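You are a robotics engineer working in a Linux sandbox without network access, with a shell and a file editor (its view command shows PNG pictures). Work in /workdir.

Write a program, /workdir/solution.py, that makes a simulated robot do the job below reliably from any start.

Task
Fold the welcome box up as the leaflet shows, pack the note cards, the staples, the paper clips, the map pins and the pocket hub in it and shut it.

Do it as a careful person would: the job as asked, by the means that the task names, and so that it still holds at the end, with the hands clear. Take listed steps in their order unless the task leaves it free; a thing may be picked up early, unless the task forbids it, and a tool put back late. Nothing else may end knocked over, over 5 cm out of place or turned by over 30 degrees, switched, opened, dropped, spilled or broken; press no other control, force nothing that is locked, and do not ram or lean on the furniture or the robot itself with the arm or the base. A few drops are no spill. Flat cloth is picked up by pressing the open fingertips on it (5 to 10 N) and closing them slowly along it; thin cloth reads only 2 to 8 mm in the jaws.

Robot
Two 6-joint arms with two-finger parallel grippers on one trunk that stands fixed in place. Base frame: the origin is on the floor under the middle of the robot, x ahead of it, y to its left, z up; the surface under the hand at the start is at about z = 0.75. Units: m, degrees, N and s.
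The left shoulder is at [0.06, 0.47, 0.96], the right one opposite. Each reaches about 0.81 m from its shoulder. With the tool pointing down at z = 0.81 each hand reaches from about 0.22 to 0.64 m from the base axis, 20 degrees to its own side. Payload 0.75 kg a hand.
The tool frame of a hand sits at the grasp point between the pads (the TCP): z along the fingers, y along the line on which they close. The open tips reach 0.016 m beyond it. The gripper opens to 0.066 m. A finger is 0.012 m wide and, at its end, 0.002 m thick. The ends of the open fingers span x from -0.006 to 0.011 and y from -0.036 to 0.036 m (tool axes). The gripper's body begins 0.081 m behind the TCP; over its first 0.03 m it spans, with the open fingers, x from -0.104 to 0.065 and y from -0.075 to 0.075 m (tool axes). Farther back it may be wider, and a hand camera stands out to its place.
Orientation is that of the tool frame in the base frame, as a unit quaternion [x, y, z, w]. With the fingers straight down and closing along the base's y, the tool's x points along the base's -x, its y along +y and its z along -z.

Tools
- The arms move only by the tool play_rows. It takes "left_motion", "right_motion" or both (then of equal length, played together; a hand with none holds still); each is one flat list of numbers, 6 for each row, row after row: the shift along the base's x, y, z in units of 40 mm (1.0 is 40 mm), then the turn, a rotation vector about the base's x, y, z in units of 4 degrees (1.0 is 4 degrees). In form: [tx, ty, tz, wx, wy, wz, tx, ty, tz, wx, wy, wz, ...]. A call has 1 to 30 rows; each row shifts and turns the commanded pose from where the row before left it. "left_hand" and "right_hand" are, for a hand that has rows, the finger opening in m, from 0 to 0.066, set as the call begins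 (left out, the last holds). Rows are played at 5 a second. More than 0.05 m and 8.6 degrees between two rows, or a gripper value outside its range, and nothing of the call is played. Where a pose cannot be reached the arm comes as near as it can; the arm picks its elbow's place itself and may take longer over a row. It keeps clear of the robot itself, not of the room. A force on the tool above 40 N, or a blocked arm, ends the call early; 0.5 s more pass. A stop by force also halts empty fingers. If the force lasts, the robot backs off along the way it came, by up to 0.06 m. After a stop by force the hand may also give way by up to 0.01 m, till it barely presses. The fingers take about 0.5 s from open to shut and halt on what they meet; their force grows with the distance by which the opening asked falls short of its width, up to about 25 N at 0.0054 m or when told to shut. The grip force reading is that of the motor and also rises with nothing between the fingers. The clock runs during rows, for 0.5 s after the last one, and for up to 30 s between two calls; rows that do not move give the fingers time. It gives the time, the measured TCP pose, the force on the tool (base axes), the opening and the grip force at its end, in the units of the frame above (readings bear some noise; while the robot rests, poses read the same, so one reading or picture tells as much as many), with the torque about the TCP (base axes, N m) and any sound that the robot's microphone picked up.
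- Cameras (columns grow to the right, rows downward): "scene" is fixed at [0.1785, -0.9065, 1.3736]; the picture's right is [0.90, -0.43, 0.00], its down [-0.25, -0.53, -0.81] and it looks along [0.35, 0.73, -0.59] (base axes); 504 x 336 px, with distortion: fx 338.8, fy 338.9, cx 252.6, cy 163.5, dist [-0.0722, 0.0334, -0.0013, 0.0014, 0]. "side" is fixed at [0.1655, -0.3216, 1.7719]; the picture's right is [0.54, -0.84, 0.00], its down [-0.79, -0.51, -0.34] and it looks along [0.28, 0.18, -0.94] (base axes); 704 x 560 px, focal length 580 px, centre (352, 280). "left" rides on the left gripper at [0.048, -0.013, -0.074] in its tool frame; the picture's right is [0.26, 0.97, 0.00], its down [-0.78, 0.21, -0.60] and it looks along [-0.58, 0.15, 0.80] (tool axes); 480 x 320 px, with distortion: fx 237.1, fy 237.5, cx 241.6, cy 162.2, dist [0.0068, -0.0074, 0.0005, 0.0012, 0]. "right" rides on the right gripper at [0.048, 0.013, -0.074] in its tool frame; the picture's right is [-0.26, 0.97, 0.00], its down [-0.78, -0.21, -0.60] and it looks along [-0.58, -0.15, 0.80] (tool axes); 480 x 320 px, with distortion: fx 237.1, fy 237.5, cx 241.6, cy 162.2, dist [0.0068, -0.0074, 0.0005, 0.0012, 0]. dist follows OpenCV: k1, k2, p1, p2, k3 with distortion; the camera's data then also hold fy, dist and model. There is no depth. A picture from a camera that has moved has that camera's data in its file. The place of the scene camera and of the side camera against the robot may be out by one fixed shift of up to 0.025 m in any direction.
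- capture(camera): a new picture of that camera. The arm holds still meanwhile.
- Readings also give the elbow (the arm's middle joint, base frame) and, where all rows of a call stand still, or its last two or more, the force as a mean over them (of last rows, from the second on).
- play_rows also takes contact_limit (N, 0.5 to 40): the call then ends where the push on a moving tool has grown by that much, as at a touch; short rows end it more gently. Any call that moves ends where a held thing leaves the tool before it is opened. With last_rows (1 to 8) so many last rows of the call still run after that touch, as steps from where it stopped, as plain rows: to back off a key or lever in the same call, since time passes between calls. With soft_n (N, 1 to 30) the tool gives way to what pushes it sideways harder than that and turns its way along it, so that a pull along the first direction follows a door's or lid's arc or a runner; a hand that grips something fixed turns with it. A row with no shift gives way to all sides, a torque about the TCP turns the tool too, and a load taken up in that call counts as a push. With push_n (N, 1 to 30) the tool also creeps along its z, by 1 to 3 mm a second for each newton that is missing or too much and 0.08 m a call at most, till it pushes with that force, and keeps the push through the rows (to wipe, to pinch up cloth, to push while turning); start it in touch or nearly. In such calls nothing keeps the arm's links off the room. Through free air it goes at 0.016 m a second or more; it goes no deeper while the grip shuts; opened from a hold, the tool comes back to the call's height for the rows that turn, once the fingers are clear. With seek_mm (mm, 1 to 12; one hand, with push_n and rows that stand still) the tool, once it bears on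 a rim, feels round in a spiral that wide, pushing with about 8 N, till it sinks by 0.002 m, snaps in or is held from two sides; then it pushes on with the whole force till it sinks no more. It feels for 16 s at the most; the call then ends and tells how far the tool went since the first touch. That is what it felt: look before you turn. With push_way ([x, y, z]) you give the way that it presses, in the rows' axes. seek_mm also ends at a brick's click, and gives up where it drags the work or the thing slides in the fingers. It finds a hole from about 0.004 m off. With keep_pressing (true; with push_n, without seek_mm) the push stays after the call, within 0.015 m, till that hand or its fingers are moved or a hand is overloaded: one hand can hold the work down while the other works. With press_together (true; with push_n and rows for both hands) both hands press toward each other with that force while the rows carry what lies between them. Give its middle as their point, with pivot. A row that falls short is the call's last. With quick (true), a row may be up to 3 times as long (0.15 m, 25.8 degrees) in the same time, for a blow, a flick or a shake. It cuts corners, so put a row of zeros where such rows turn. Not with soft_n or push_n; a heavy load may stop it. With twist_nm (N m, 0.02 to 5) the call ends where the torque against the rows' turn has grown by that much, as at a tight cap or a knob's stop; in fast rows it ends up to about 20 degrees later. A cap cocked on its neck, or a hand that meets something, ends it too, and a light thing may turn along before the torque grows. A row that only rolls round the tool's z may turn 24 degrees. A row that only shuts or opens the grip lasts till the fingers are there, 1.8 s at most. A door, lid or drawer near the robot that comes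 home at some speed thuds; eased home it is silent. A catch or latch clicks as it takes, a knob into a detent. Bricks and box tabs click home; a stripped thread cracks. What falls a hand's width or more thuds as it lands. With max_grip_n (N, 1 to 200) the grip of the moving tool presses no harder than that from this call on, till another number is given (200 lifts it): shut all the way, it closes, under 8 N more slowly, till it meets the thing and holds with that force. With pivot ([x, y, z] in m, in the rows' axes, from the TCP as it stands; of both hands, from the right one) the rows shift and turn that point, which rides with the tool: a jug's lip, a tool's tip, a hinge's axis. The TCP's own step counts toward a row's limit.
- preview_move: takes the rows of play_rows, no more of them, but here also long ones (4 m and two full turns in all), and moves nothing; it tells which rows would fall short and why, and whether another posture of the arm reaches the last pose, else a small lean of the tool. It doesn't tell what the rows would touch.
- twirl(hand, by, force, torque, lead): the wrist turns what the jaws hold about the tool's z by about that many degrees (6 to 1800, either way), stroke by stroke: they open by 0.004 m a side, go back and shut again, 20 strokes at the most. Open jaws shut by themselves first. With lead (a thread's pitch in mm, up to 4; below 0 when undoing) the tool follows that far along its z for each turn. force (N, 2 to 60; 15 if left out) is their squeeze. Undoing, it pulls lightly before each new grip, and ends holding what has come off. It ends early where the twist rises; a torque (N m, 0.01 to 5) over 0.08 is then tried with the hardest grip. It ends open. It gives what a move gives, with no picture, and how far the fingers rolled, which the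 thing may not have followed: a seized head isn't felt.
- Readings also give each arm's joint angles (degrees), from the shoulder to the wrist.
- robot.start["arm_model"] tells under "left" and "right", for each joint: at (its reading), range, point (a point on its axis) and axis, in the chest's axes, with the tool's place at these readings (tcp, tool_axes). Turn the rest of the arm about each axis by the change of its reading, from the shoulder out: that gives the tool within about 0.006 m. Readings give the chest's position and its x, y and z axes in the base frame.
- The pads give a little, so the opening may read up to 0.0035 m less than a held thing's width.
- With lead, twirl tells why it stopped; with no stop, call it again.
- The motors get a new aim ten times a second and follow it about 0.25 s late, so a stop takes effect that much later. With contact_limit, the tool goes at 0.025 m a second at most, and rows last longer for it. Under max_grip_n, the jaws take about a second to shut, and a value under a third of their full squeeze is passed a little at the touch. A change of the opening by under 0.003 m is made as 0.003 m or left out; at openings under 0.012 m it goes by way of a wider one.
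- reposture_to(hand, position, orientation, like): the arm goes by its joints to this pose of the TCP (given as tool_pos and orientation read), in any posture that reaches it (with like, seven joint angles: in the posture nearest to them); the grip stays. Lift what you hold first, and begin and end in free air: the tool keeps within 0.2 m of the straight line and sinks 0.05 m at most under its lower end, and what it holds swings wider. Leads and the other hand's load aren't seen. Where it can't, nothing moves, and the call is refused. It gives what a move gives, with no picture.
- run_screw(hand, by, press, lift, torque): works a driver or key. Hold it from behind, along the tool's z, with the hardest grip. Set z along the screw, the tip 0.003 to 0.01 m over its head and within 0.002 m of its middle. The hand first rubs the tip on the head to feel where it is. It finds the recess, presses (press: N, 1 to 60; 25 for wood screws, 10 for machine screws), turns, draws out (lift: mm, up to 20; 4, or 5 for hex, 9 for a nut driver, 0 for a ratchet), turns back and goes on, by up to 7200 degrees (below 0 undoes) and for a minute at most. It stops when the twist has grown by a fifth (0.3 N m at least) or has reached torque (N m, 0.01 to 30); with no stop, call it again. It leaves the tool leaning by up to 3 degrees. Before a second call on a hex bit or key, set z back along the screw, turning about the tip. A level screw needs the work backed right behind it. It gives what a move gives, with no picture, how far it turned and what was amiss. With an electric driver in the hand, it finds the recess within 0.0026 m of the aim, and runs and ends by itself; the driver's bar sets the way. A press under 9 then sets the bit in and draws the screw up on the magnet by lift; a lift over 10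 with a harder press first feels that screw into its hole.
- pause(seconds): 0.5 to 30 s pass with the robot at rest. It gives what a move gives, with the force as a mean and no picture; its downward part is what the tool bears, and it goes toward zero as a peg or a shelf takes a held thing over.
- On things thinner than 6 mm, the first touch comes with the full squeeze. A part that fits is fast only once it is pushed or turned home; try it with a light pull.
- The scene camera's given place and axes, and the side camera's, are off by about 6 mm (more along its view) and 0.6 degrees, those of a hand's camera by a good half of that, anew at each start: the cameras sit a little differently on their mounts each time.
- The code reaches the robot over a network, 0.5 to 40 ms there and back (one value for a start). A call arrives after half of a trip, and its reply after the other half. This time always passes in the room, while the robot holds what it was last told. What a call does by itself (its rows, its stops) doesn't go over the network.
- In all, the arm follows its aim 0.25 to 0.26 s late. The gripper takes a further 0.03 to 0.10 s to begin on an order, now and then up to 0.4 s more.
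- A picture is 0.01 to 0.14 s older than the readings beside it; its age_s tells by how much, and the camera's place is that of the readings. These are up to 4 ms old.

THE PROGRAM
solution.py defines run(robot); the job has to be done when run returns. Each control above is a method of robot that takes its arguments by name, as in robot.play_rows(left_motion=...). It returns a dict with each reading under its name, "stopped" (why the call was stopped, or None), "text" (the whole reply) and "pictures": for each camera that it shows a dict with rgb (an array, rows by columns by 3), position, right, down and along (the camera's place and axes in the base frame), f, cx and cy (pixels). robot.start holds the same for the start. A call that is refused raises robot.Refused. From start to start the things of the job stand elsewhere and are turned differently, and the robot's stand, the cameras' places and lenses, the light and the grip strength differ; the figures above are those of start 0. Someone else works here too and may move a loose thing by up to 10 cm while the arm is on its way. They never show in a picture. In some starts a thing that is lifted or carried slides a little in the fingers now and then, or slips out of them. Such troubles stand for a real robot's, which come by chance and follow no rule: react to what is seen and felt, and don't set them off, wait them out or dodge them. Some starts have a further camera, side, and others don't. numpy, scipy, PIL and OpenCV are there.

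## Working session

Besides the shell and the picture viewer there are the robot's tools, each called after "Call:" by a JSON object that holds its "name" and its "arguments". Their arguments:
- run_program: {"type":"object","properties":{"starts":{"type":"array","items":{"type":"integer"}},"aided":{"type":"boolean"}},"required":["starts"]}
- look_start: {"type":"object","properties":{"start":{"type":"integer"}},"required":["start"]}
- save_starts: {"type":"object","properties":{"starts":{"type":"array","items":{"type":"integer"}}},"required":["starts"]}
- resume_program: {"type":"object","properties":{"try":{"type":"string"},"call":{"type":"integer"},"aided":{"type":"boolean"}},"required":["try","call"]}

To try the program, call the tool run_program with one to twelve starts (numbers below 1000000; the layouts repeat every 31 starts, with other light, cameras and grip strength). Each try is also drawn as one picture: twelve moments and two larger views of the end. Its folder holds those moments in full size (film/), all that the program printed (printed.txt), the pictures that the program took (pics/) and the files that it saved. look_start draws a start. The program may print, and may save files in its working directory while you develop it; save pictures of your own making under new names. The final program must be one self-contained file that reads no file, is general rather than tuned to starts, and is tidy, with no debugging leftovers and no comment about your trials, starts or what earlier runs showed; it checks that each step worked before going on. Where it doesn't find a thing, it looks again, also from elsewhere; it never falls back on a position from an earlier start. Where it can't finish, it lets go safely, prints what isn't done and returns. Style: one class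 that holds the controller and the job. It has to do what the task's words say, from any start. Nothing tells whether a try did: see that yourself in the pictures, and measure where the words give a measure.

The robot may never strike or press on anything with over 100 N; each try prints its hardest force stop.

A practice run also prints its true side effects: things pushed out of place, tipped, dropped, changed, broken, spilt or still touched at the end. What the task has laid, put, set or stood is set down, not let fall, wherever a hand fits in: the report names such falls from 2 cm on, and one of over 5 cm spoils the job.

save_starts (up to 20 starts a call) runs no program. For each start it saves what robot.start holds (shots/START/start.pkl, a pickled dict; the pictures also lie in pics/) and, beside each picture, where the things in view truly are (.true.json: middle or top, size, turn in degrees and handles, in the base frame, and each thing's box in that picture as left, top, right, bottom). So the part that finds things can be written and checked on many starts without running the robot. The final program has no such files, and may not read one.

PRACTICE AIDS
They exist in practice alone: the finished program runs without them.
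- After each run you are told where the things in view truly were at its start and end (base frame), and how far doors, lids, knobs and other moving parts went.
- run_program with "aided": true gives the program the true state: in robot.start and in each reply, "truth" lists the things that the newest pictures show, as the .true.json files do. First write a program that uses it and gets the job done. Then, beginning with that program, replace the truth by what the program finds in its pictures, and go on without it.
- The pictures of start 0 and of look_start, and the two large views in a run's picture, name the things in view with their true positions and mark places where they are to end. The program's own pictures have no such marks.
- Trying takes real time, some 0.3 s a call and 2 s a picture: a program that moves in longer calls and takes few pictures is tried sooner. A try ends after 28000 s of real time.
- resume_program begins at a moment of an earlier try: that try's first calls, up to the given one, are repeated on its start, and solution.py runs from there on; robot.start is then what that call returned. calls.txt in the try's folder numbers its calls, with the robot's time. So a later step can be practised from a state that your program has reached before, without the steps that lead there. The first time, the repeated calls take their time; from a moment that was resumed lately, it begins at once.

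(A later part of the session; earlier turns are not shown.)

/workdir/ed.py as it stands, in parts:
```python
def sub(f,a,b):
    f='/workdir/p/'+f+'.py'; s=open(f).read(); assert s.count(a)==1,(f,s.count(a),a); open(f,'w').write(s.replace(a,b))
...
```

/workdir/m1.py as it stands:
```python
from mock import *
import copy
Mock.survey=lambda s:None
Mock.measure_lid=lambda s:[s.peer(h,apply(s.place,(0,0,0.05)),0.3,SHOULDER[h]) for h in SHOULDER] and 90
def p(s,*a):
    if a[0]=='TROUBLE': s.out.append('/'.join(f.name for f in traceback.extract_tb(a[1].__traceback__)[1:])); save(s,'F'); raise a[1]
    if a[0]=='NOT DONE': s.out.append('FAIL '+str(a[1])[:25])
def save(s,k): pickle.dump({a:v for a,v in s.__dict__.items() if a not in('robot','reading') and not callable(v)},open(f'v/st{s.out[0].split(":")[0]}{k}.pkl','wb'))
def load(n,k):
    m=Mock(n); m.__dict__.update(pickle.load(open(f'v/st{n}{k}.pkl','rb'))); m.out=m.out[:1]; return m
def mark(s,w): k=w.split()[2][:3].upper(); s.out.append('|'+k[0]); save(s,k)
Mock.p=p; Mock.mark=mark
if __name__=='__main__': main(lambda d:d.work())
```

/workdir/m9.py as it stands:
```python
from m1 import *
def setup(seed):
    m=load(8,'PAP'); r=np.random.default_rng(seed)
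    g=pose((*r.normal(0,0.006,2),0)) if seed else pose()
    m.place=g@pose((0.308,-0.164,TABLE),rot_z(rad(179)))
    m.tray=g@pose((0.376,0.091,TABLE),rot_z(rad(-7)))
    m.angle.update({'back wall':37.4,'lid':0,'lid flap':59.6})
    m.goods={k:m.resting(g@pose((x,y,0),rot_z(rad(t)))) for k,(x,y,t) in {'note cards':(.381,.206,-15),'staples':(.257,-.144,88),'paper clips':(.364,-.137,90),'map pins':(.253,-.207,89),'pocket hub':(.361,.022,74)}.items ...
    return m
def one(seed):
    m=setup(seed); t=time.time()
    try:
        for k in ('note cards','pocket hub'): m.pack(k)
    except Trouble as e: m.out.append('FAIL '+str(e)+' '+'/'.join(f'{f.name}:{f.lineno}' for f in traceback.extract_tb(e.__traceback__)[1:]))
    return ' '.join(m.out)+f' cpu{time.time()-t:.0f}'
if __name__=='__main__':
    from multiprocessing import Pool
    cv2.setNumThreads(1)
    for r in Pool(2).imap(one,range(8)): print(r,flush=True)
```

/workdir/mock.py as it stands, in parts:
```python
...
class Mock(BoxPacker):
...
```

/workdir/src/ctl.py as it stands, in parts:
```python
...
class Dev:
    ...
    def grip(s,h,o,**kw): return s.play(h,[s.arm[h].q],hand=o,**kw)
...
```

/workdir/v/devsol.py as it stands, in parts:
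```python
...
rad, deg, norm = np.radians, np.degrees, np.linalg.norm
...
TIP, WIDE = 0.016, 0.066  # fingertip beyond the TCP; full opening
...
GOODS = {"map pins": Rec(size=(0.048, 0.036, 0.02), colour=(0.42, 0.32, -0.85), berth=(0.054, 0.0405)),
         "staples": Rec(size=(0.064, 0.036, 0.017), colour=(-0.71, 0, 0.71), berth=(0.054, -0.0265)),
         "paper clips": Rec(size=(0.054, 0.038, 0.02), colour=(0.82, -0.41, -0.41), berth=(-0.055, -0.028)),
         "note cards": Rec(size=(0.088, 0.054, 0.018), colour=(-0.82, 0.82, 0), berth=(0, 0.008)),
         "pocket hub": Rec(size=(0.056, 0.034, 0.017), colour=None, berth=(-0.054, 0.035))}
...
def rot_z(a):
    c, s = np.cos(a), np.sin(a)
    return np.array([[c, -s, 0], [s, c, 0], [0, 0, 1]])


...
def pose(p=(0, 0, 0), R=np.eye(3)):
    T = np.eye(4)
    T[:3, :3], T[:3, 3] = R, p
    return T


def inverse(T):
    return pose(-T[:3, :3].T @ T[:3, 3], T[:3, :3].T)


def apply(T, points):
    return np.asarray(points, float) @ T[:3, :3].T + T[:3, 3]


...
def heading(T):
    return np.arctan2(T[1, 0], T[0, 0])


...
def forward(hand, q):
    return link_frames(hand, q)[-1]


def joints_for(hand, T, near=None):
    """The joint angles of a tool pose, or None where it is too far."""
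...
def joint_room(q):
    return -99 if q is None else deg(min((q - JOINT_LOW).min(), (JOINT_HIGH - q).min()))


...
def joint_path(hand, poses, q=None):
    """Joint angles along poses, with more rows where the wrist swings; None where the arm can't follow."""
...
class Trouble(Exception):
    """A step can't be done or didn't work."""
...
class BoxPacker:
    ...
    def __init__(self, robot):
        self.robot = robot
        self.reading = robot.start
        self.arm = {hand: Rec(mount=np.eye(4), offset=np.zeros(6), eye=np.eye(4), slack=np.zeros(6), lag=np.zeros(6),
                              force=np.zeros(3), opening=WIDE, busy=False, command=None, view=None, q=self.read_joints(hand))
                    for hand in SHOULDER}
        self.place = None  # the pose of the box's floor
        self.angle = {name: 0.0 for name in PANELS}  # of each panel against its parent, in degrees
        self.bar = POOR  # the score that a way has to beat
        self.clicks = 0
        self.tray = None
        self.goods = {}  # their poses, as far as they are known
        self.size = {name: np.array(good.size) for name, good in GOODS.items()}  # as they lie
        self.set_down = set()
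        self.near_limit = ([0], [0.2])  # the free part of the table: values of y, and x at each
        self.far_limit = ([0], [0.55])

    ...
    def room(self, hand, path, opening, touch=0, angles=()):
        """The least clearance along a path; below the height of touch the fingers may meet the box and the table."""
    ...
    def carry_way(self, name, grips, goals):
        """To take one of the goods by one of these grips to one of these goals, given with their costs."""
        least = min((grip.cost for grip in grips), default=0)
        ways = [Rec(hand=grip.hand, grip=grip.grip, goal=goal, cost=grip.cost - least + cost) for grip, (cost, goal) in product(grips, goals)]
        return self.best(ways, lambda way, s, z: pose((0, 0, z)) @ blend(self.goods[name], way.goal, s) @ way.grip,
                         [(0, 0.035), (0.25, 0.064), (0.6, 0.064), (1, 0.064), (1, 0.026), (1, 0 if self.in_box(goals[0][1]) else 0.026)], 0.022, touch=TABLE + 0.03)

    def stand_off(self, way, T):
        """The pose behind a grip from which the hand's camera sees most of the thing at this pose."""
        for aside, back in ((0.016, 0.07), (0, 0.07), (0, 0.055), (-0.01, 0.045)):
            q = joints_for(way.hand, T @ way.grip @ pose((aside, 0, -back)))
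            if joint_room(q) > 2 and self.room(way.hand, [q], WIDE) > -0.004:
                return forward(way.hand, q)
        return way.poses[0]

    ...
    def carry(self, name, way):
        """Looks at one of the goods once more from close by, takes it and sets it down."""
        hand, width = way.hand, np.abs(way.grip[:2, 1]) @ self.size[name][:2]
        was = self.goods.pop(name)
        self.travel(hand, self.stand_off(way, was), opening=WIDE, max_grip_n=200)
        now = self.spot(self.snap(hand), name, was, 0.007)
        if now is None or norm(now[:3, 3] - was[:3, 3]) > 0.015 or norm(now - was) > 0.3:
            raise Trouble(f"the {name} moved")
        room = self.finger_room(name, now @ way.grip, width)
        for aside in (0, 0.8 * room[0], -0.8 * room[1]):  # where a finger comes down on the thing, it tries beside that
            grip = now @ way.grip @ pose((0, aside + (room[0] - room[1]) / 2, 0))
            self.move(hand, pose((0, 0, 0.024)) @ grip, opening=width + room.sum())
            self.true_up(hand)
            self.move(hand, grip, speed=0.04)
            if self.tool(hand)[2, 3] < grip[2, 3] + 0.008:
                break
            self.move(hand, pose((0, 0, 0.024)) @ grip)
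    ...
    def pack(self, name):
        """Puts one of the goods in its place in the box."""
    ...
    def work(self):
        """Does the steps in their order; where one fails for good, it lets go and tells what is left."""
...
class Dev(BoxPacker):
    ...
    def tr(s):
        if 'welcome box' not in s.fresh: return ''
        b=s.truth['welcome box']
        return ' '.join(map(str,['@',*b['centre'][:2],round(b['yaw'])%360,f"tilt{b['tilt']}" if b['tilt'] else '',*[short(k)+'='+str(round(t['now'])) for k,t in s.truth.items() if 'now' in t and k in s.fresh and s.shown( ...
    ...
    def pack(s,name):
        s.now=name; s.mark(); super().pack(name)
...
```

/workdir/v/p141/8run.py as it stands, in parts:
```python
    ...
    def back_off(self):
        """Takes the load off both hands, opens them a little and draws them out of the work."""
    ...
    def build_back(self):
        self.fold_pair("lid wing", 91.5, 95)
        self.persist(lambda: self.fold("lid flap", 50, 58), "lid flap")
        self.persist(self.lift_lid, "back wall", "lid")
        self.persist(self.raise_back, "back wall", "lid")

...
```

View /workdir/runs/141_start411/pics/999_left.png

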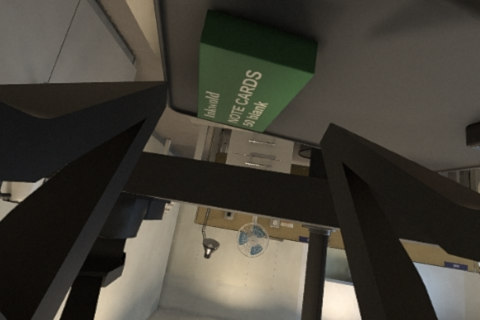

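```bash
cd /workdir; cat > e1.py <<'E'
from ed import *
sub('7pack','''            q = joints_for(way.hand, T @ way.grip @ pose((aside, 0, -back)))
            if joint_room(q) > 2 and self.room(way.hand, [q], WIDE) > -0.004:
                return forward(way.hand, q)
''','''            behind = T @ way.grip @ pose((aside, 0, -back))
            if (path := joint_path(way.hand, [behind])) and self.room(way.hand, path, WIDE) > -0.004:
                return behind
''')
sub('7pack','''        ways = [Rec(hand=grip.hand, grip=grip.grip, goal=goal, cost=grip.cost - least + cost) for grip, (cost, goal) in product(grips, goals)]
''','''        ways = [Rec(hand=grip.hand, grip=grip.grip, goal=goal, cost=grip.cost - least + cost) for grip, (cost, goal) in product(grips, goals)]
        for way, missed in product(ways, self.missed):
            way.cost += 8 * (way.hand == missed.hand and norm(way.grip - missed.grip) < 0.26)
''')
sub('7pack','''        was = self.goods.pop(name)
''','''        was = self.goods.pop(name)
        self.missed.append(way)
''')
sub('7pack','''            raise Trouble(f"the {name} moved")
''','''            raise Trouble(f"the {name} didn't show before the fingers")
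        self.missed.clear()
''')
sub('2arm','''        self.set_down = set()
''','''        self.set_down = set()
        self.missed = []  # the ways that have just failed to lead up to one of the goods
''')
E
python3 e1.py; OMP_NUM_THREADS=1 timeout 200 python3 m9.py
cat > m10.py <<'E'
from m1 import *
import os
MISS=int(os.environ.get('MISS',0))
def one(seed):
    n=seed%31; m=load(n,'BAC'); t=time.time(); r=np.random.default_rng(seed); m.out=[str(seed)]
    try: m.build_back()
    except Trouble: pass
    m.out=[str(seed)]
    g=pose((*r.normal(0,0.008,2),0))@m.tray@pose(R=rot_z(rad(r.normal(0,6))))@inverse(m.tray)
    for k in GOODS: m.tr[k]=dict(centre=apply(g,np.array(m.tr[k]['centre'])),yaw=m.tr[k]['yaw']+deg(heading(g))+r.normal(0,2))
    bad=False; missed=set()
    def spot(v,name,near,reach):
        if MISS and reach==0.007 and name not in missed: missed.add(name); return None
        return Mock.spot(m,v,name,near,reach)
    m.spot=spot
    try:
        for k in GOODS:
            for i in range(6):
                m.place=m.place@pose((*r.normal(0,0.001,2),0),rot_z(rad(r.normal(0,.3))))
                try: m.pack(k); break
                except Trouble as e:
                    if 'show' not in str(e): bad=True; m.out.append('T('+str(e)[-24:]+' '+'/'.join(f.name for f in traceback.extract_tb(e.__traceback__)[2:])+')')
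                    m.back_off()
                    if i==5: raise
    except Trouble as e: m.out.append('FAIL')
    return (' '.join(m.out) if bad or MISS else str(seed))+f' cpu{time.time()-t:.0f}'+'\n'*bool(bad or MISS)
if __name__=='__main__':
    from multiprocessing import Pool
    cv2.setNumThreads(1)
    for r in Pool(2).imap(one,eval(sys.argv[1])): print(r,end='; ',flush=True)
E
grep -n "mark" p/8run.py; nproc
```

```text
8:(52,-32,163) l18 ards38/0 r2  hub10/0 cpu1
8:(52,-32,163) l17 ards38/0 r2  hub10/0 cpu1
8:(52,-32,163) l19 ards38/0 r2  hub10/0 cpu1
8:(52,-32,163) l24 ards38/7 r2  hub10/0 cpu2
8:(52,-32,163) l17 ards38/0 r2  hub10/0 cpu1
8:(52,-32,163) l19 ards38/0 r2  hub10/0 cpu1
8:(52,-32,163) l16 ards38/0 r2  hub10/0 cpu1
8:(52,-32,163) l17 ards38/0 r2  hub10/0 cpu1
55:                self.mark(what)
2
```

```bash
cd /workdir; sed -i '/try: m.build_back()/,+1d' m10.py; OMP_NUM_THREADS=1 timeout 420 python3 m10.py "range(124)"
```

```text
0 cpu2; 1 cpu1; 2 cpu4; 3 cpu2; 4 cpu1; 5 cpu1; 6 cpu1; 7 cpu2; 8 cpu3; 9 cpu1; 10 cpu2; 11 cpu2; 12 cpu1; 13 cpu3; 14 cpu1; 15 cpu1; 16 cpu2; 17 cpu2; 18 cpu1; 19 cpu3; 20 cpu2; 21 cpu2; 22 cpu14; 23 cpu2; 24 cpu1; 25 cpu3; 26 cpu2; 27 cpu2; 28 cpu2; 29 cpu2; 30 cpu2; 31 cpu2; 32 cpu2; 33 cpu32; 34 cpu2; 35 cpu1; 36 cpu2; 37 cpu2; 38 cpu2; 39 cpu31; 40 cpu2; 41 cpu2; 42 cpu2; 43 cpu1; 44 cpu1; 45 cpu1; 46 cpu1; 47 cpu1; 48 cpu2; 49 cpu1; 50 cpu2; 51 cpu2; 52 cpu2; 53 cpu8; 54 cpu3; 55 cpu1; 56 cpu2; 57 cpu2; 58 cpu2; 59 cpu2; 60 cpu2; 61 cpu2; 62 cpu2; 63 cpu1; 64 l14 pins38/0 l7 ples18/0 >(33,-13,184) l18 lips18/9 l10 ards38/0 l27  hub38/7 T(rm can't follow its path _carry/carry/move) l26  hub38/7 cpu7
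; 65 cpu1; 66 cpu1; 67 cpu2; 68 cpu2; 69 cpu2; 70 cpu29; 71 cpu2; 72 cpu2; 73 cpu2; 74 cpu1; 75 cpu2; 76 cpu1; 77 cpu1; 78 cpu1; 79 cpu2; 80 cpu1; 81 cpu5; 82 cpu2; 83 cpu2; 84 cpu7; 85 cpu5; 86 cpu1; 87 cpu5; 88 cpu2; 89 cpu2; 90 cpu2; 91 cpu2; 92 cpu2; 93 cpu2; 94 cpu2; 95 cpu5; 96 cpu2; 97 cpu1; 98 cpu1; 99 cpu1; 100 cpu1; 101 cpu3; 102 cpu1; 103 cpu2; 104 cpu1; 105 cpu1; 106 cpu1; 107 cpu1; 108 cpu1; 109 cpu2; 110 cpu2; 111 cpu1; 112 cpu4; 113 cpu2; 114 cpu2; 115 cpu19; 116 cpu2; 117 cpu1; 118 cpu3; 119 cpu2; 120 cpu2; 121 cpu2; 122 cpu2; 123 cpu2; 
```

```bash
cd /workdir; MISS=1 OMP_NUM_THREADS=1 timeout 250 python3 m10.py "range(31)" | grep -E "T\(|FAIL|^; (8|2|19|22|11) "; cat > m11.py <<'E'
from m1 import *
def one(seed):
    m=Mock(seed%31); t=time.time(); r=np.random.default_rng(seed); m.out=['']; log=[]
    def p(*a):
        if a[0]=='TROUBLE': log.append('T('+str(a[1])[-26:]+' '+'/'.join(f.name for f in traceback.extract_tb(a[1].__traceback__)[1:] if f.name[0]!='<')+')')
        if a[0]=='NOT DONE': log.append('FAIL')
    def track(v,e,names,reach,earlier=None):
        m.clicks=2
        return Rec(sure=True,vague=False,place=m.place@pose((*r.normal(0,0.0015,2),0),rot_z(rad(r.normal(0,.7)))),angles=e,hits=1,share=1)
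    m.p=p; m.mark=lambda *a:None; m.track=track
    m.place=m.place@pose((*r.normal(0,0.004,2),0),rot_z(rad(r.normal(0,1.5))))
    m.tray=m.tray@pose((*r.normal(0,0.004,2),0),rot_z(rad(r.normal(0,1.5))))
    m.work()
    return f'{seed} '+' '.join(log)+f' cpu{time.time()-t:.0f}'+'\n'*bool(log)
if __name__=='__main__':
    from multiprocessing import Pool
    cv2.setNumThreads(1)
    for r in Pool(2).imap(one,eval(sys.argv[1])): print(r,end='; ',flush=True)
E
OMP_NUM_THREADS=1 timeout 400 python3 m11.py "range(31)" x
```

```text
; 2 l14 pins38/0 l22 pins38/0 l7 ples18/0 l16 ples18/0 >(33,-13,184) l17 lips18/9 l18 lips18/9 l10 ards29/0 l11 ards29/0 l27  hub38/7 l34  hub38/7 cpu10
; 8 r6 pins0/10 r8 pins0/10 r13 ples18/9 r18 ples18/9 r20 lips18/9 r22 lips18/9 l19 ards38/7 l23 ards38/0 r2  hub0/0 r3  hub0/0 cpu7
; 11 l11 pins38/7 l19 pins38/7 l3 ples18/0 l7 ples10/10 >(40,-2,168) l7 lips18/9 >(35,-1,175) l2 lips10/0 l2 ards10/0 l3 ards10/0 l8  hub38/0 l14  hub29/0 cpu3
; 19 l4 pins29/0 >(38,-3,186) l3 pins18/0 l3 ples18/9 l11 ples18/9 lips7/38 lips7/38 l2 lips18/0 l7 ards38/7 l11 ards38/7  hub0/29  hub0/29 l7  hub29/9 cpu5
; 22 >(41,-7,172) l7 pins29/0 l9 pins29/0 l3 ples10/0 l3 ples10/0 lips0/18 lips0/29 l22 lips18/9 l7 ards29/9 l9 ards38/0 >(39,-16,187) r17  hub38/7 r24  hub38/7 cpu39
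0  cpu19; 1  cpu16; 2 T(e the hands get at the box pack/packing_way/arrange/arrange) T(e the hands get at the box pack/packing_way/arrange/arrange) T(e the hands get at the box pack/packing_way/arrange/arrange) cpu177
; 3  cpu21; 4  cpu24; 5  cpu15; 6  cpu12; 7  cpu17; 
```

```bash
cd /workdir; pkill -f m11.py; ./fin && cp solution.py v/clean142.py && rm -rf v/p142 && cp -r p v/p142; diff v/clean141.py solution.py; sed -i 's/Pool(2).imap(/Pool(2).imap_unordered(/' m11.py; OMP_NUM_THREADS=1 nohup setsid nice -n 19 timeout 2400 python3 m11.py "range(8,93)" x > v/fuzz.txt 2>&1 &
```

```text
1975 lines; >120: 1 >140: 0
617a618
>         self.missed = []  # the ways that have just failed to lead up to one of the goods
1779a1781,1782
>         for way, missed in product(ways, self.missed):
>             way.cost += 8 * (way.hand == missed.hand and norm(way.grip - missed.grip) < 0.26)
1787,1789c1790,1792
<             q = joints_for(way.hand, T @ way.grip @ pose((aside, 0, -back)))
<             if joint_room(q) > 2 and self.room(way.hand, [q], WIDE) > -0.004:
<                 return forward(way.hand, q)
---
>             behind = T @ way.grip @ pose((aside, 0, -back))
>             if (path := joint_path(way.hand, [behind])) and self.room(way.hand, path, WIDE) > -0.004:
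>                 return behind
1802a1806
>         self.missed.append(way)
1806c1810,1811
<             raise RuntimeError(f"the {name} moved")
---
>             raise RuntimeError(f"the {name} didn't show before the fingers")
>         self.missed.clear()
```

Call:
{"name": "run_program", "arguments": {"starts": [411,404,406,408,412,415,418,423,426,430,436,442]}}

```text
start 411: the program ran to its end; ended at 2233 s after 1030 calls; force stops 0; side effects: none; picture: runs/142_start411/film.png
truly, at the start (base frame, m): welcome box middle [0.523, -0.32, 0.751], turned 163.0 degrees; note cards middle [0.388, 0.188, 0.763], turned -4.0 degrees; welcome box inside top [0.522, -0.321, 0.753], turned 163.0 degrees; staples middle [0.35, 0.106, 0.762], turned 81.0 degrees; paper clips middle [0.416, 0.1, 0.764], turned 86.0 degrees; map pins middle [0.334, 0.01, 0.764], turned 79.0 degrees; pocket hub middle [0.402, 0.004, 0.762], turned 85.0 degrees; goods tray middle [0.376, 0.091, 0.754], turned -7.0 degrees; welcome box right side middle [0.403, -0.282, 0.751], turned to 0.0 degrees (shut 90.0, open 0.0); welcome box right front ear middle [0.435, -0.18, 0.751], turned to -0.0 degrees (shut 90.0, open 0.0); welcome box right back ear middle [0.371, -0.383, 0.751], turned to 0.0 degrees (shut 90.0, open 0.0); welcome box front wall middle [0.554, -0.219, 0.751], turned to -0.0 degrees (shut 90.0, open 0.0); welcome box back wall middle [0.491, -0.421, 0.751], turned to -0.0 degrees (shut 90.0, open 0.0); welcome box wall top middle [0.562, -0.193, 0.751], turned to -0.0 degrees (shut 90.0, open 0.0); welcome box right lid wing middle [0.35, -0.485, 0.751], turned to 0.0 degrees (shut 90.0, open 0.0); welcome box inner wall middle [0.57, -0.167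, 0.751], turned to -0.0 degrees (shut 90.0, open 0.0)
truly, at the end (base frame, m): welcome box middle [0.353, -0.189, 0.751], turned -12.0 degrees; note cards middle [0.357, -0.179, 0.762], turned -102.0 degrees; welcome box inside top [0.354, -0.188, 0.753], turned -12.0 degrees; staples middle [0.4, -0.232, 0.761], turned -106.0 degrees; paper clips middle [0.291, -0.198, 0.763], turned -101.0 degrees; map pins middle [0.417, -0.163, 0.763], turned 77.0 degrees; pocket hub middle [0.305, -0.143, 0.761], turned -102.0 degrees; welcome box wall top middle [0.337, -0.266, 0.799], turned to 93.5 degrees (shut 90.0, open 0.0); welcome box front wall middle [0.336, -0.269, 0.776], turned to 89.4 degrees (shut 90.0, open 0.0); welcome box inner wall middle [0.338, -0.262, 0.776], turned to 85.6 degrees (shut 90.0, open 0.0); welcome box lid flap middle [0.339, -0.258, 0.779], turned to 86.7 degrees (shut 90.0, open 0.0); welcome box right front ear middle [0.407, -0.281, 0.775], turned to 89.6 degrees (shut 90.0, open 0.0); welcome box left front ear middle [0.267, -0.251, 0.775], turned to 89.6 degrees (shut 90.0, open 0.0); welcome box lid middle [0.355, -0.182, 0.799], turned to 93.0 degrees (shut 90.0, open 0.0); welcome box right lid wing middle [0.448, -0.205, 0.781], turned to 94.1 degrees (shut 90.0, open 0.0); welcome box right side middle [0.452, -0.21, 0.776], turned to 91.5 degrees (shut 90.0, open 0.0)
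truly, parts that move: welcome box right side turns from 90 (shut) to 0 (open) degrees: 0 at the start, 0 to 156.8 on the way, 91.5 at the end; welcome box right front ear turns from 90 (shut) to 0 (open) degrees: -0 at the start, -67.3 to 147 on the way, 89.6 at the end; welcome box right back ear turns from 90 (shut) to 0 (open) degrees: 0 at the start, -67.2 to 154.2 on the way, 89.5 at the end; welcome box front wall turns from 90 (shut) to 0 (open) degrees: -0 at the start, -3 to 90.9 on the way, 89.4 at the end; welcome box back wall turns from 90 (shut) to 0 (open) degrees: -0 at the start, -1.4 to 90.6 on the way, 87.4 at the end; welcome box wall top turns from 90 (shut) to 0 (open) degrees: -0 at the start, -0.1 to 99 on the way, 93.5 at the end; welcome box right lid wing turns from 90 (shut) to 0 (open) degrees: 0 at the start, 0 to 160.9 on the way, 94.1 at the end; welcome box inner wall turns from 90 (shut) to 0 (open) degrees: -0 at the start, -1 to 109.8 on the way, 85.6 at the end

start 404: the program ran to its end; ended at 1957 s after 926 calls; force stops 0; side effects: none; picture: runs/142_start404/film.png
truly, at the start (base frame, m): welcome box middle [0.381, -0.199, 0.751], turned 158.0 degrees; note cards middle [0.443, 0.074, 0.763], turned 122.0 degrees; welcome box inside top [0.38, -0.201, 0.753], turned 158.0 degrees; staples middle [0.532, 0.092, 0.762], turned -153.0 degrees; paper clips middle [0.498, 0.148, 0.764], turned -148.0 degrees; map pins middle [0.618, 0.136, 0.764], turned -155.0 degrees; pocket hub middle [0.583, 0.194, 0.762], turned -149.0 degrees; welcome box right front ear middle [0.305, -0.053, 0.751], turned to -0.0 degrees (shut 90.0, open 0.0); welcome box right side middle [0.264, -0.152, 0.751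], turned to 0.0 degrees (shut 90.0, open 0.0); welcome box front wall middle [0.421, -0.101, 0.751], turned to -0.0 degrees (shut 90.0, open 0.0); welcome box wall top middle [0.431, -0.076, 0.751], turned to -0.0 degrees (shut 90.0, open 0.0); welcome box inner wall middle [0.441, -0.051, 0.751], turned to -0.0 degrees (shut 90.0, open 0.0); goods tray middle [0.529, 0.122, 0.754], turned 119.0 degrees; welcome box right back ear middle [0.225, -0.25, 0.751], turned to 0.0 degrees (shut 90.0, open 0.0); welcome box back wall middle [0.342, -0.297, 0.751], turned to -0.0 degrees (shut 90.0, open 0.0); welcome box left front ear middle [0.538, -0.146, 0.751], turned to -0.0 degrees (shut 90.0, open 0.0)
truly, at the end (base frame, m): welcome box middle [0.306, -0.085, 0.751], turned -177.0 degrees; note cards middle [0.304, -0.096, 0.762], turned 92.0 degrees; welcome box inside top [0.306, -0.086, 0.753], turned -177.0 degrees; staples middle [0.248, -0.062, 0.761], turned 92.0 degrees; paper clips middle [0.358, -0.053, 0.763], turned -89.0 degrees; map pins middle [0.254, -0.129, 0.763], turned 93.0 degrees; pocket hub middle [0.361, -0.118, 0.761], turned 91.0 degrees; welcome box back wall middle [0.31, -0.167, 0.776], turned to 87.6 degrees (shut 90.0, open 0.0); welcome box left back ear middle [0.383, -0.16, 0.775], turned to 89.5 degrees (shut 90.0, open 0.0); welcome box right back ear middle [0.236, -0.166, 0.775], turned to 89.5 degrees (shut 90.0, open 0.0); welcome box lid middle [0.306, -0.092, 0.796], turned to 94.9 degrees (shut 90.0, open 0.0); welcome box left lid wing middle [0.401, -0.085, 0.778], turned to 96.8 degrees (shut 90.0, open 0.0); welcome box right lid wing middle [0.211, -0.094, 0.778], turned to 95.7 degrees (shut 90.0, open 0.0); welcome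 box left side middle [0.407, -0.08, 0.776], turned to 91.6 degrees (shut 90.0, open 0.0); welcome box right side middle [0.205, -0.089, 0.776], turned to 91.6 degrees (shut 90.0, open 0.0); box leaflet middle [0.733, -0.388, 0.883], turned -95.0 degrees
truly, parts that move: welcome box right front ear turns from 90 (shut) to 0 (open) degrees: -0 at the start, -53.6 to 147.2 on the way, 89.6 at the end; welcome box right side turns from 90 (shut) to 0 (open) degrees: 0 at the start, 0 to 153.1 on the way, 91.6 at the end; welcome box front wall turns from 90 (shut) to 0 (open) degrees: -0 at the start, -2.9 to 90.9 on the way, 89.4 at the end; welcome box wall top turns from 90 (shut) to 0 (open) degrees: -0 at the start, -0 to 98.6 on the way, 93.5 at the end; welcome box inner wall turns from 90 (shut) to 0 (open) degrees: -0 at the start, -1.1 to 110.4 on the way, 85.7 at the end; welcome box right back ear turns from 90 (shut) to 0 (open) degrees: 0 at the start, -53.6 to 152.4 on the way, 89.5 at the end; welcome box back wall turns from 90 (shut) to 0 (open) degrees: -0 at the start, -1.1 to 90.6 on the way, 87.6 at the end; welcome box left front ear turns from 90 (shut) to 0 (open) degrees: -0 at the start, -51.7 to 148 on the way, 89.6 at the end

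start 406: the program ran to its end; ended at 2088 s after 1029 calls; force stops 0; side effects: none; picture: runs/142_start406/film.png
truly, at the start (base frame, m): welcome box middle [0.397, -0.19, 0.751], turned 154.0 degrees; note cards middle [0.479, 0.195, 0.763], turned 59.0 degrees; welcome box inside top [0.396, -0.191, 0.753], turned 154.0 degrees; staples middle [0.534, 0.124, 0.762], turned 144.0 degrees; paper clips middle [0.57, 0.18, 0.764], turned 149.0 degrees; map pins middle [0.613, 0.067, 0.764], turned 142.0 degrees; pocket hub middle [0.649, 0.125, 0.762], turned 148.0 degrees; welcome box right side middle [0.284, -0.135, 0.751], turned to 0.0 degrees (shut 90.0, open 0.0); welcome box right front ear middle [0.331, -0.038, 0.751], turned to -0.0 degrees (shut 90.0, open 0.0); welcome box right back ear middle [0.238, -0.229, 0.751], turned to 0.0 degrees (shut 90.0, open 0.0); welcome box front wall middle [0.443, -0.095, 0.751], turned to -0.0 degrees (shut 90.0, open 0.0); welcome box back wall middle [0.35, -0.285, 0.751], turned to -0.0 degrees (shut 90.0, open 0.0); welcome box wall top middle [0.455, -0.07, 0.751], turned to -0.0 degrees (shut 90.0, open 0.0); welcome box inner wall middle [0.467, -0.046, 0.751], turned to 0.0 degrees (shut 90.0, open 0.0); welcome box left side middle [0.509, -0.245, 0.751], turned to 0.0 degrees (shut 90.0, open 0.0); welcome box right lid wing middle [0.201, -0.327, 0.751], turned to 0.0 degrees (shut 90.0, open 0.0)
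truly, at the end (base frame, m): welcome box middle [0.383, -0.001, 0.751], turned -171.0 degrees; note cards middle [0.382, -0.011, 0.762], turned 98.0 degrees; welcome box inside top [0.383, -0.003, 0.753], turned -171.0 degrees; staples middle [0.32, 0.018, 0.773], turned 92.0 degrees; paper clips middle [0.433, 0.035, 0.763], turned 97.0 degrees; map pins middle [0.332, -0.028, 0.763], turned 97.0 degrees; pocket hub middle [0.443, -0.026, 0.761], turned 99.0 degrees; welcome box right back ear middle [0.322, -0.09, 0.775], turned to 89.5 degrees (shut 90.0, open 0.0); welcome box wall top middle [0.371, 0.076, 0.799], turned to 93.7 degrees (shut 90.0, open 0.0); box leaflet middle [0.696, -0.335, 0.883], turned -107.0 degrees; welcome box front wall middle [0.371, 0.08, 0.776], turned to 89.4 degrees (shut 90.0, open 0.0); welcome box back wall middle [0.396, -0.083, 0.776], turned to 87.5 degrees (shut 90.0, open 0.0); welcome box inner wall middle [0.372, 0.073, 0.775], turned to 85.4 degrees (shut 90.0, open 0.0); welcome box left front ear middle [0.442, 0.087, 0.775], turned to 89.6 degrees (shut 90.0, open 0.0); welcome box lid flap middle [0.372, 0.068, 0.774], turned to 85.1 degrees (shut 90.0, open 0.0); welcome box right front ear middle [0.3, 0.065, 0.775], turned to 89.6 degrees (shut 90.0, open 0.0)
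truly, parts that move: welcome box right side turns from 90 (shut) to 0 (open) degrees: 0 at the start, 0 to 156.6 on the way, 91.5 at the end; welcome box right front ear turns from 90 (shut) to 0 (open) degrees: -0 at the start, -67.1 to 148.3 on the way, 89.6 at the end; welcome box right back ear turns from 90 (shut) to 0 (open) degrees: 0 at the start, -67.1 to 153.7 on the way, 89.5 at the end; welcome box front wall turns from 90 (shut) to 0 (open) degrees: -0 at the start, -2.9 to 90.9 on the way, 89.4 at the end; welcome box back wall turns from 90 (shut) to 0 (open) degrees: -0 at the start, -1.7 to 90.6 on the way, 87.5 at the end; welcome box wall top turns from 90 (shut) to 0 (open) degrees: -0 at the start, -0 to 98.7 on the way, 93.7 at the end; welcome box inner wall turns from 90 (shut) to 0 (open) degrees: 0 at the start, 0 to 109.7 on the way, 85.4 at the end; welcome box left side turns from 90 (shut) to 0 (open) degrees: 0 at the start, 0 to 158 on the way, 91.1 at the end

start 408: the program ran to its end; ended at 1956 s after 945 calls; force stops 0; side effects: none; picture: runs/142_start408/film.png
truly, at the start (base frame, m): welcome box middle [0.359, -0.212, 0.751], turned 160.0 degrees; note cards middle [0.52, 0.068, 0.763], turned -124.0 degrees; welcome box inside top [0.359, -0.213, 0.753], turned 160.0 degrees; staples middle [0.468, 0.143, 0.762], turned -39.0 degrees; paper clips middle [0.43, 0.089, 0.764], turned -34.0 degrees; map pins middle [0.394, 0.205, 0.764], turned -41.0 degrees; pocket hub middle [0.354, 0.15, 0.762], turned -35.0 degrees; goods tray middle [0.442, 0.128, 0.754], turned -127.0 degrees; welcome box right side middle [0.241, -0.168, 0.751], turned to 0.0 degrees (shut 90.0, open 0.0); welcome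 box front wall middle [0.396, -0.112, 0.751], turned to -0.0 degrees (shut 90.0, open 0.0); welcome box right front ear middle [0.278, -0.068, 0.751], turned to -0.0 degrees (shut 90.0, open 0.0); welcome box wall top middle [0.405, -0.087, 0.751], turned to -0.0 degrees (shut 90.0, open 0.0); welcome box inner wall middle [0.414, -0.061, 0.751], turned to -0.0 degrees (shut 90.0, open 0.0); welcome box back wall middle [0.323, -0.311, 0.751], turned to -0.0 degrees (shut 90.0, open 0.0); welcome box right back ear middle [0.205, -0.267, 0.751], turned to 0.0 degrees (shut 90.0, open 0.0); welcome box left side middle [0.477, -0.255, 0.751], turned to 0.0 degrees (shut 90.0, open 0.0)
truly, at the end (base frame, m): welcome box middle [0.329, -0.075, 0.751], turned 176.0 degrees; note cards middle [0.326, -0.078, 0.762], turned -95.0 degrees; welcome box inside top [0.329, -0.076, 0.753], turned 176.0 degrees; staples middle [0.274, -0.044, 0.761], turned -95.0 degrees; paper clips middle [0.388, -0.055, 0.763], turned -96.0 degrees; map pins middle [0.271, -0.111, 0.763], turned 87.0 degrees; pocket hub middle [0.381, -0.116, 0.761], turned 87.0 degrees; welcome box back wall middle [0.324, -0.157, 0.776], turned to 87.5 degrees (shut 90.0, open 0.0); welcome box left back ear middle [0.398, -0.158, 0.775], turned to 89.5 degrees (shut 90.0, open 0.0); welcome box right back ear middle [0.25, -0.148, 0.775], turned to 89.5 degrees (shut 90.0, open 0.0); welcome box lid middle [0.329, -0.082, 0.798], turned to 93.4 degrees (shut 90.0, open 0.0); goods tray middle [0.444, 0.125, 0.754], turned -128.0 degrees; box leaflet middle [0.688, -0.292, 0.883], turned -86.0 degrees; welcome box left lid wing middle [0.424, -0.085, 0.78], turned to 97.0 degrees (shut 90.0, open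 0.0); welcome box left side middle [0.43, -0.082, 0.776], turned to 91.6 degrees (shut 90.0, open 0.0); welcome box right lid wing middle [0.235, -0.072, 0.78], turned to 97.0 degrees (shut 90.0, open 0.0)
truly, parts that move: welcome box right side turns from 90 (shut) to 0 (open) degrees: 0 at the start, 0 to 154.2 on the way, 91.5 at the end; welcome box front wall turns from 90 (shut) to 0 (open) degrees: -0 at the start, -3.9 to 91 on the way, 89.4 at the end; welcome box right front ear turns from 90 (shut) to 0 (open) degrees: -0 at the start, -57.3 to 147.6 on the way, 89.6 at the end; welcome box wall top turns from 90 (shut) to 0 (open) degrees: -0 at the start, -0.1 to 98.6 on the way, 93.2 at the end; welcome box inner wall turns from 90 (shut) to 0 (open) degrees: -0 at the start, -1.1 to 109.8 on the way, 85.9 at the end; welcome box back wall turns from 90 (shut) to 0 (open) degrees: -0 at the start, -1.1 to 90.6 on the way, 87.5 at the end; welcome box right back ear turns from 90 (shut) to 0 (open) degrees: 0 at the start, -57.3 to 155.2 on the way, 89.5 at the end; welcome box left side turns from 90 (shut) to 0 (open) degrees: 0 at the start, 0 to 153 on the way, 91.6 at the end

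start 412: the program ran to its end; ended at 2206 s after 1076 calls; force stops 0; side effects: none; picture: runs/142_start412/film.png
truly, at the start (base frame, m): welcome box middle [0.336, -0.223, 0.751], turned -166.0 degrees; note cards middle [0.459, 0.167, 0.763], turned 36.0 degrees; welcome box inside top [0.336, -0.225, 0.753], turned -166.0 degrees; staples middle [0.483, 0.079, 0.762], turned 121.0 degrees; paper clips middle [0.537, 0.117, 0.764], turned 126.0 degrees; map pins middle [0.532, -0.004, 0.764], turned 119.0 degrees; pocket hub middle [0.588, 0.035, 0.762], turned 125.0 degrees; welcome box front wall middle [0.311, -0.12, 0.751], turned to -0.0 degrees (shut 90.0, open 0.0); welcome box wall top middle [0.305, -0.093, 0.751], turned to -0.0 degrees (shut 90.0, open 0.0); welcome box inner wall middle [0.298, -0.067, 0.751], turned to 0.0 degrees (shut 90.0, open 0.0); welcome box left front ear middle [0.433, -0.089, 0.751], turned to -0.0 degrees (shut 90.0, open 0.0); welcome box right front ear middle [0.189, -0.148, 0.751], turned to -0.0 degrees (shut 90.0, open 0.0); welcome box left side middle [0.458, -0.193, 0.751], turned to 0.0 degrees (shut 90.0, open 0.0); welcome box right side middle [0.214, -0.252, 0.751], turned to 0.0 degrees (shut 90.0, open 0.0); welcome box back wall middle [0.361, -0.326, 0.751], turned to -0.0 degrees (shut 90.0, open 0.0); welcome box left back ear middle [0.483, -0.296, 0.751], turned to 0.0 degrees (shut 90.0, open 0.0)
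truly, at the end (base frame, m): welcome box middle [0.338, -0.063, 0.751], turned 180.0 degrees; note cards middle [0.336, -0.075, 0.762], turned -91.0 degrees; welcome box inside top [0.338, -0.064, 0.753], turned 180.0 degrees; staples middle [0.283, -0.038, 0.761], turned 88.0 degrees; paper clips middle [0.392, -0.036, 0.763], turned 89.0 degrees; map pins middle [0.284, -0.107, 0.763], turned 92.0 degrees; pocket hub middle [0.392, -0.101, 0.761], turned 90.0 degrees; welcome box back wall middle [0.338, -0.145, 0.776], turned to 87.4 degrees (shut 90.0, open 0.0); welcome box right back ear middle [0.264, -0.141, 0.775], turned to 90.1 degrees (shut 90.0, open 0.0); welcome box left back ear middle [0.412, -0.141, 0.775], turned to 90.4 degrees (shut 90.0, open 0.0); box leaflet middle [0.694, -0.383, 0.883], turned -98.0 degrees; welcome box lid middle [0.338, -0.07, 0.799], turned to 92.8 degrees (shut 90.0, open 0.0); welcome box right lid wing middle [0.243, -0.066, 0.781], turned to 95.9 degrees (shut 90.0, open 0.0); welcome box left lid wing middle [0.433, -0.067, 0.781], turned to 95.0 degrees (shut 90.0, open 0.0); welcome box right side middle [0.237, -0.062, 0.776], turned to 91.3 degrees (shut 90.0, open 0.0); welcome box left side middle [0.439, -0.063, 0.776], turned to 91.6 degrees (shut 90.0, open 0.0)
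truly, parts that move: welcome box front wall turns from 90 (shut) to 0 (open) degrees: -0 at the start, -3.7 to 91.1 on the way, 89.4 at the end; welcome box wall top turns from 90 (shut) to 0 (open) degrees: -0 at the start, -0.1 to 98.9 on the way, 93 at the end; welcome box inner wall turns from 90 (shut) to 0 (open) degrees: 0 at the start, -0.8 to 109.4 on the way, 86.1 at the end; welcome box left front ear turns from 90 (shut) to 0 (open) degrees: -0 at the start, -64.5 to 147.7 on the way, 89.6 at the end; welcome box right front ear turns from 90 (shut) to 0 (open) degrees: -0 at the start, -47.9 to 147.4 on the way, 89.6 at the end; welcome box left side turns from 90 (shut) to 0 (open) degrees: 0 at the start, 0 to 155.7 on the way, 91.6 at the end; welcome box right side turns from 90 (shut) to 0 (open) degrees: 0 at the start, 0 to 151.5 on the way, 91.3 at the end; welcome box back wall turns from 90 (shut) to 0 (open) degrees: -0 at the start, -1.2 to 90.6 on the way, 87.4 at the end

start 415: the program ran to its end; ended at 1896 s after 925 calls; force stops 0; side effects: none; picture: runs/142_start415/film.png
truly, at the start (base frame, m): welcome box middle [0.455, -0.127, 0.751], turned 150.0 degrees; note cards middle [0.58, 0.339, 0.763], turned 10.0 degrees; welcome box inside top [0.454, -0.129, 0.753], turned 150.0 degrees; staples middle [0.563, 0.251, 0.762], turned 95.0 degrees; paper clips middle [0.628, 0.26, 0.764], turned 100.0 degrees; map pins middle [0.57, 0.154, 0.764], turned 93.0 degrees; pocket hub middle [0.637, 0.164, 0.762], turned 99.0 degrees; welcome box right side middle [0.346, -0.064, 0.751], turned to 0.0 degrees (shut 90.0, open 0.0); welcome box right back ear middle [0.294, -0.156, 0.751], turned to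 0.0 degrees (shut 90.0, open 0.0); welcome box right front ear middle [0.4, 0.029, 0.751], turned to -0.0 degrees (shut 90.0, open 0.0); welcome box right lid wing middle [0.251, -0.251, 0.751], turned to 0.0 degrees (shut 90.0, open 0.0); welcome box back wall middle [0.402, -0.219, 0.751], turned to -0.0 degrees (shut 90.0, open 0.0); welcome box front wall middle [0.508, -0.036, 0.751], turned to -0.0 degrees (shut 90.0, open 0.0); welcome box wall top middle [0.522, -0.012, 0.751], turned to -0.0 degrees (shut 90.0, open 0.0); welcome box lid middle [0.352, -0.306, 0.751], turned to 0.0 degrees (shut 90.0, open 0.0); welcome box inner wall middle [0.535, 0.011, 0.751], turned to -0.0 degrees (shut 90.0, open 0.0)
truly, at the end (base frame, m): welcome box middle [0.396, -0.028, 0.751], turned -175.0 degrees; note cards middle [0.396, -0.038, 0.762], turned -85.0 degrees; welcome box inside top [0.397, -0.03, 0.753], turned -175.0 degrees; staples middle [0.341, -0.008, 0.761], turned 92.0 degrees; paper clips middle [0.449, -0.001, 0.763], turned 97.0 degrees; map pins middle [0.347, -0.075, 0.763], turned 96.0 degrees; pocket hub middle [0.457, -0.062, 0.761], turned 96.0 degrees; welcome box right back ear middle [0.33, -0.113, 0.775], turned to 90.0 degrees (shut 90.0, open 0.0); welcome box back wall middle [0.404, -0.11, 0.776], turned to 87.6 degrees (shut 90.0, open 0.0); goods tray middle [0.592, 0.242, 0.754], turned 7.0 degrees; welcome box wall top middle [0.389, 0.05, 0.8], turned to 90.2 degrees (shut 90.0, open 0.0); welcome box left back ear middle [0.477, -0.099, 0.775], turned to 90.0 degrees (shut 90.0, open 0.0); welcome box front wall middle [0.389, 0.053, 0.776], turned to 89.4 degrees (shut 90.0, open 0.0); welcome box right front ear middle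 [0.318, 0.043, 0.775], turned to 89.6 degrees (shut 90.0, open 0.0); welcome box inner wall middle [0.39, 0.046, 0.776], turned to 89.0 degrees (shut 90.0, open 0.0); welcome box right lid wing middle [0.302, -0.041, 0.778], turned to 96.1 degrees (shut 90.0, open 0.0)
truly, parts that move: welcome box right side turns from 90 (shut) to 0 (open) degrees: 0 at the start, 0 to 147.9 on the way, 91.6 at the end; welcome box right back ear turns from 90 (shut) to 0 (open) degrees: 0 at the start, -28.1 to 153.6 on the way, 90 at the end; welcome box right front ear turns from 90 (shut) to 0 (open) degrees: -0 at the start, -28.1 to 152.5 on the way, 89.6 at the end; welcome box right lid wing turns from 90 (shut) to 0 (open) degrees: 0 at the start, 0 to 163.2 on the way, 96.1 at the end; welcome box back wall turns from 90 (shut) to 0 (open) degrees: -0 at the start, -0.9 to 90.6 on the way, 87.6 at the end; welcome box front wall turns from 90 (shut) to 0 (open) degrees: -0 at the start, -3.7 to 90.6 on the way, 89.4 at the end; welcome box wall top turns from 90 (shut) to 0 (open) degrees: -0 at the start, -0.2 to 98.3 on the way, 90.2 at the end; welcome box lid turns from 90 (shut) to 0 (open) degrees: 0 at the start, -1.6 to 94.7 on the way, 94.7 at the end

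start 418: the program ran to its end; ended at 2076 s after 1032 calls; force stops 0; side effects: none; picture: runs/142_start418/film.png
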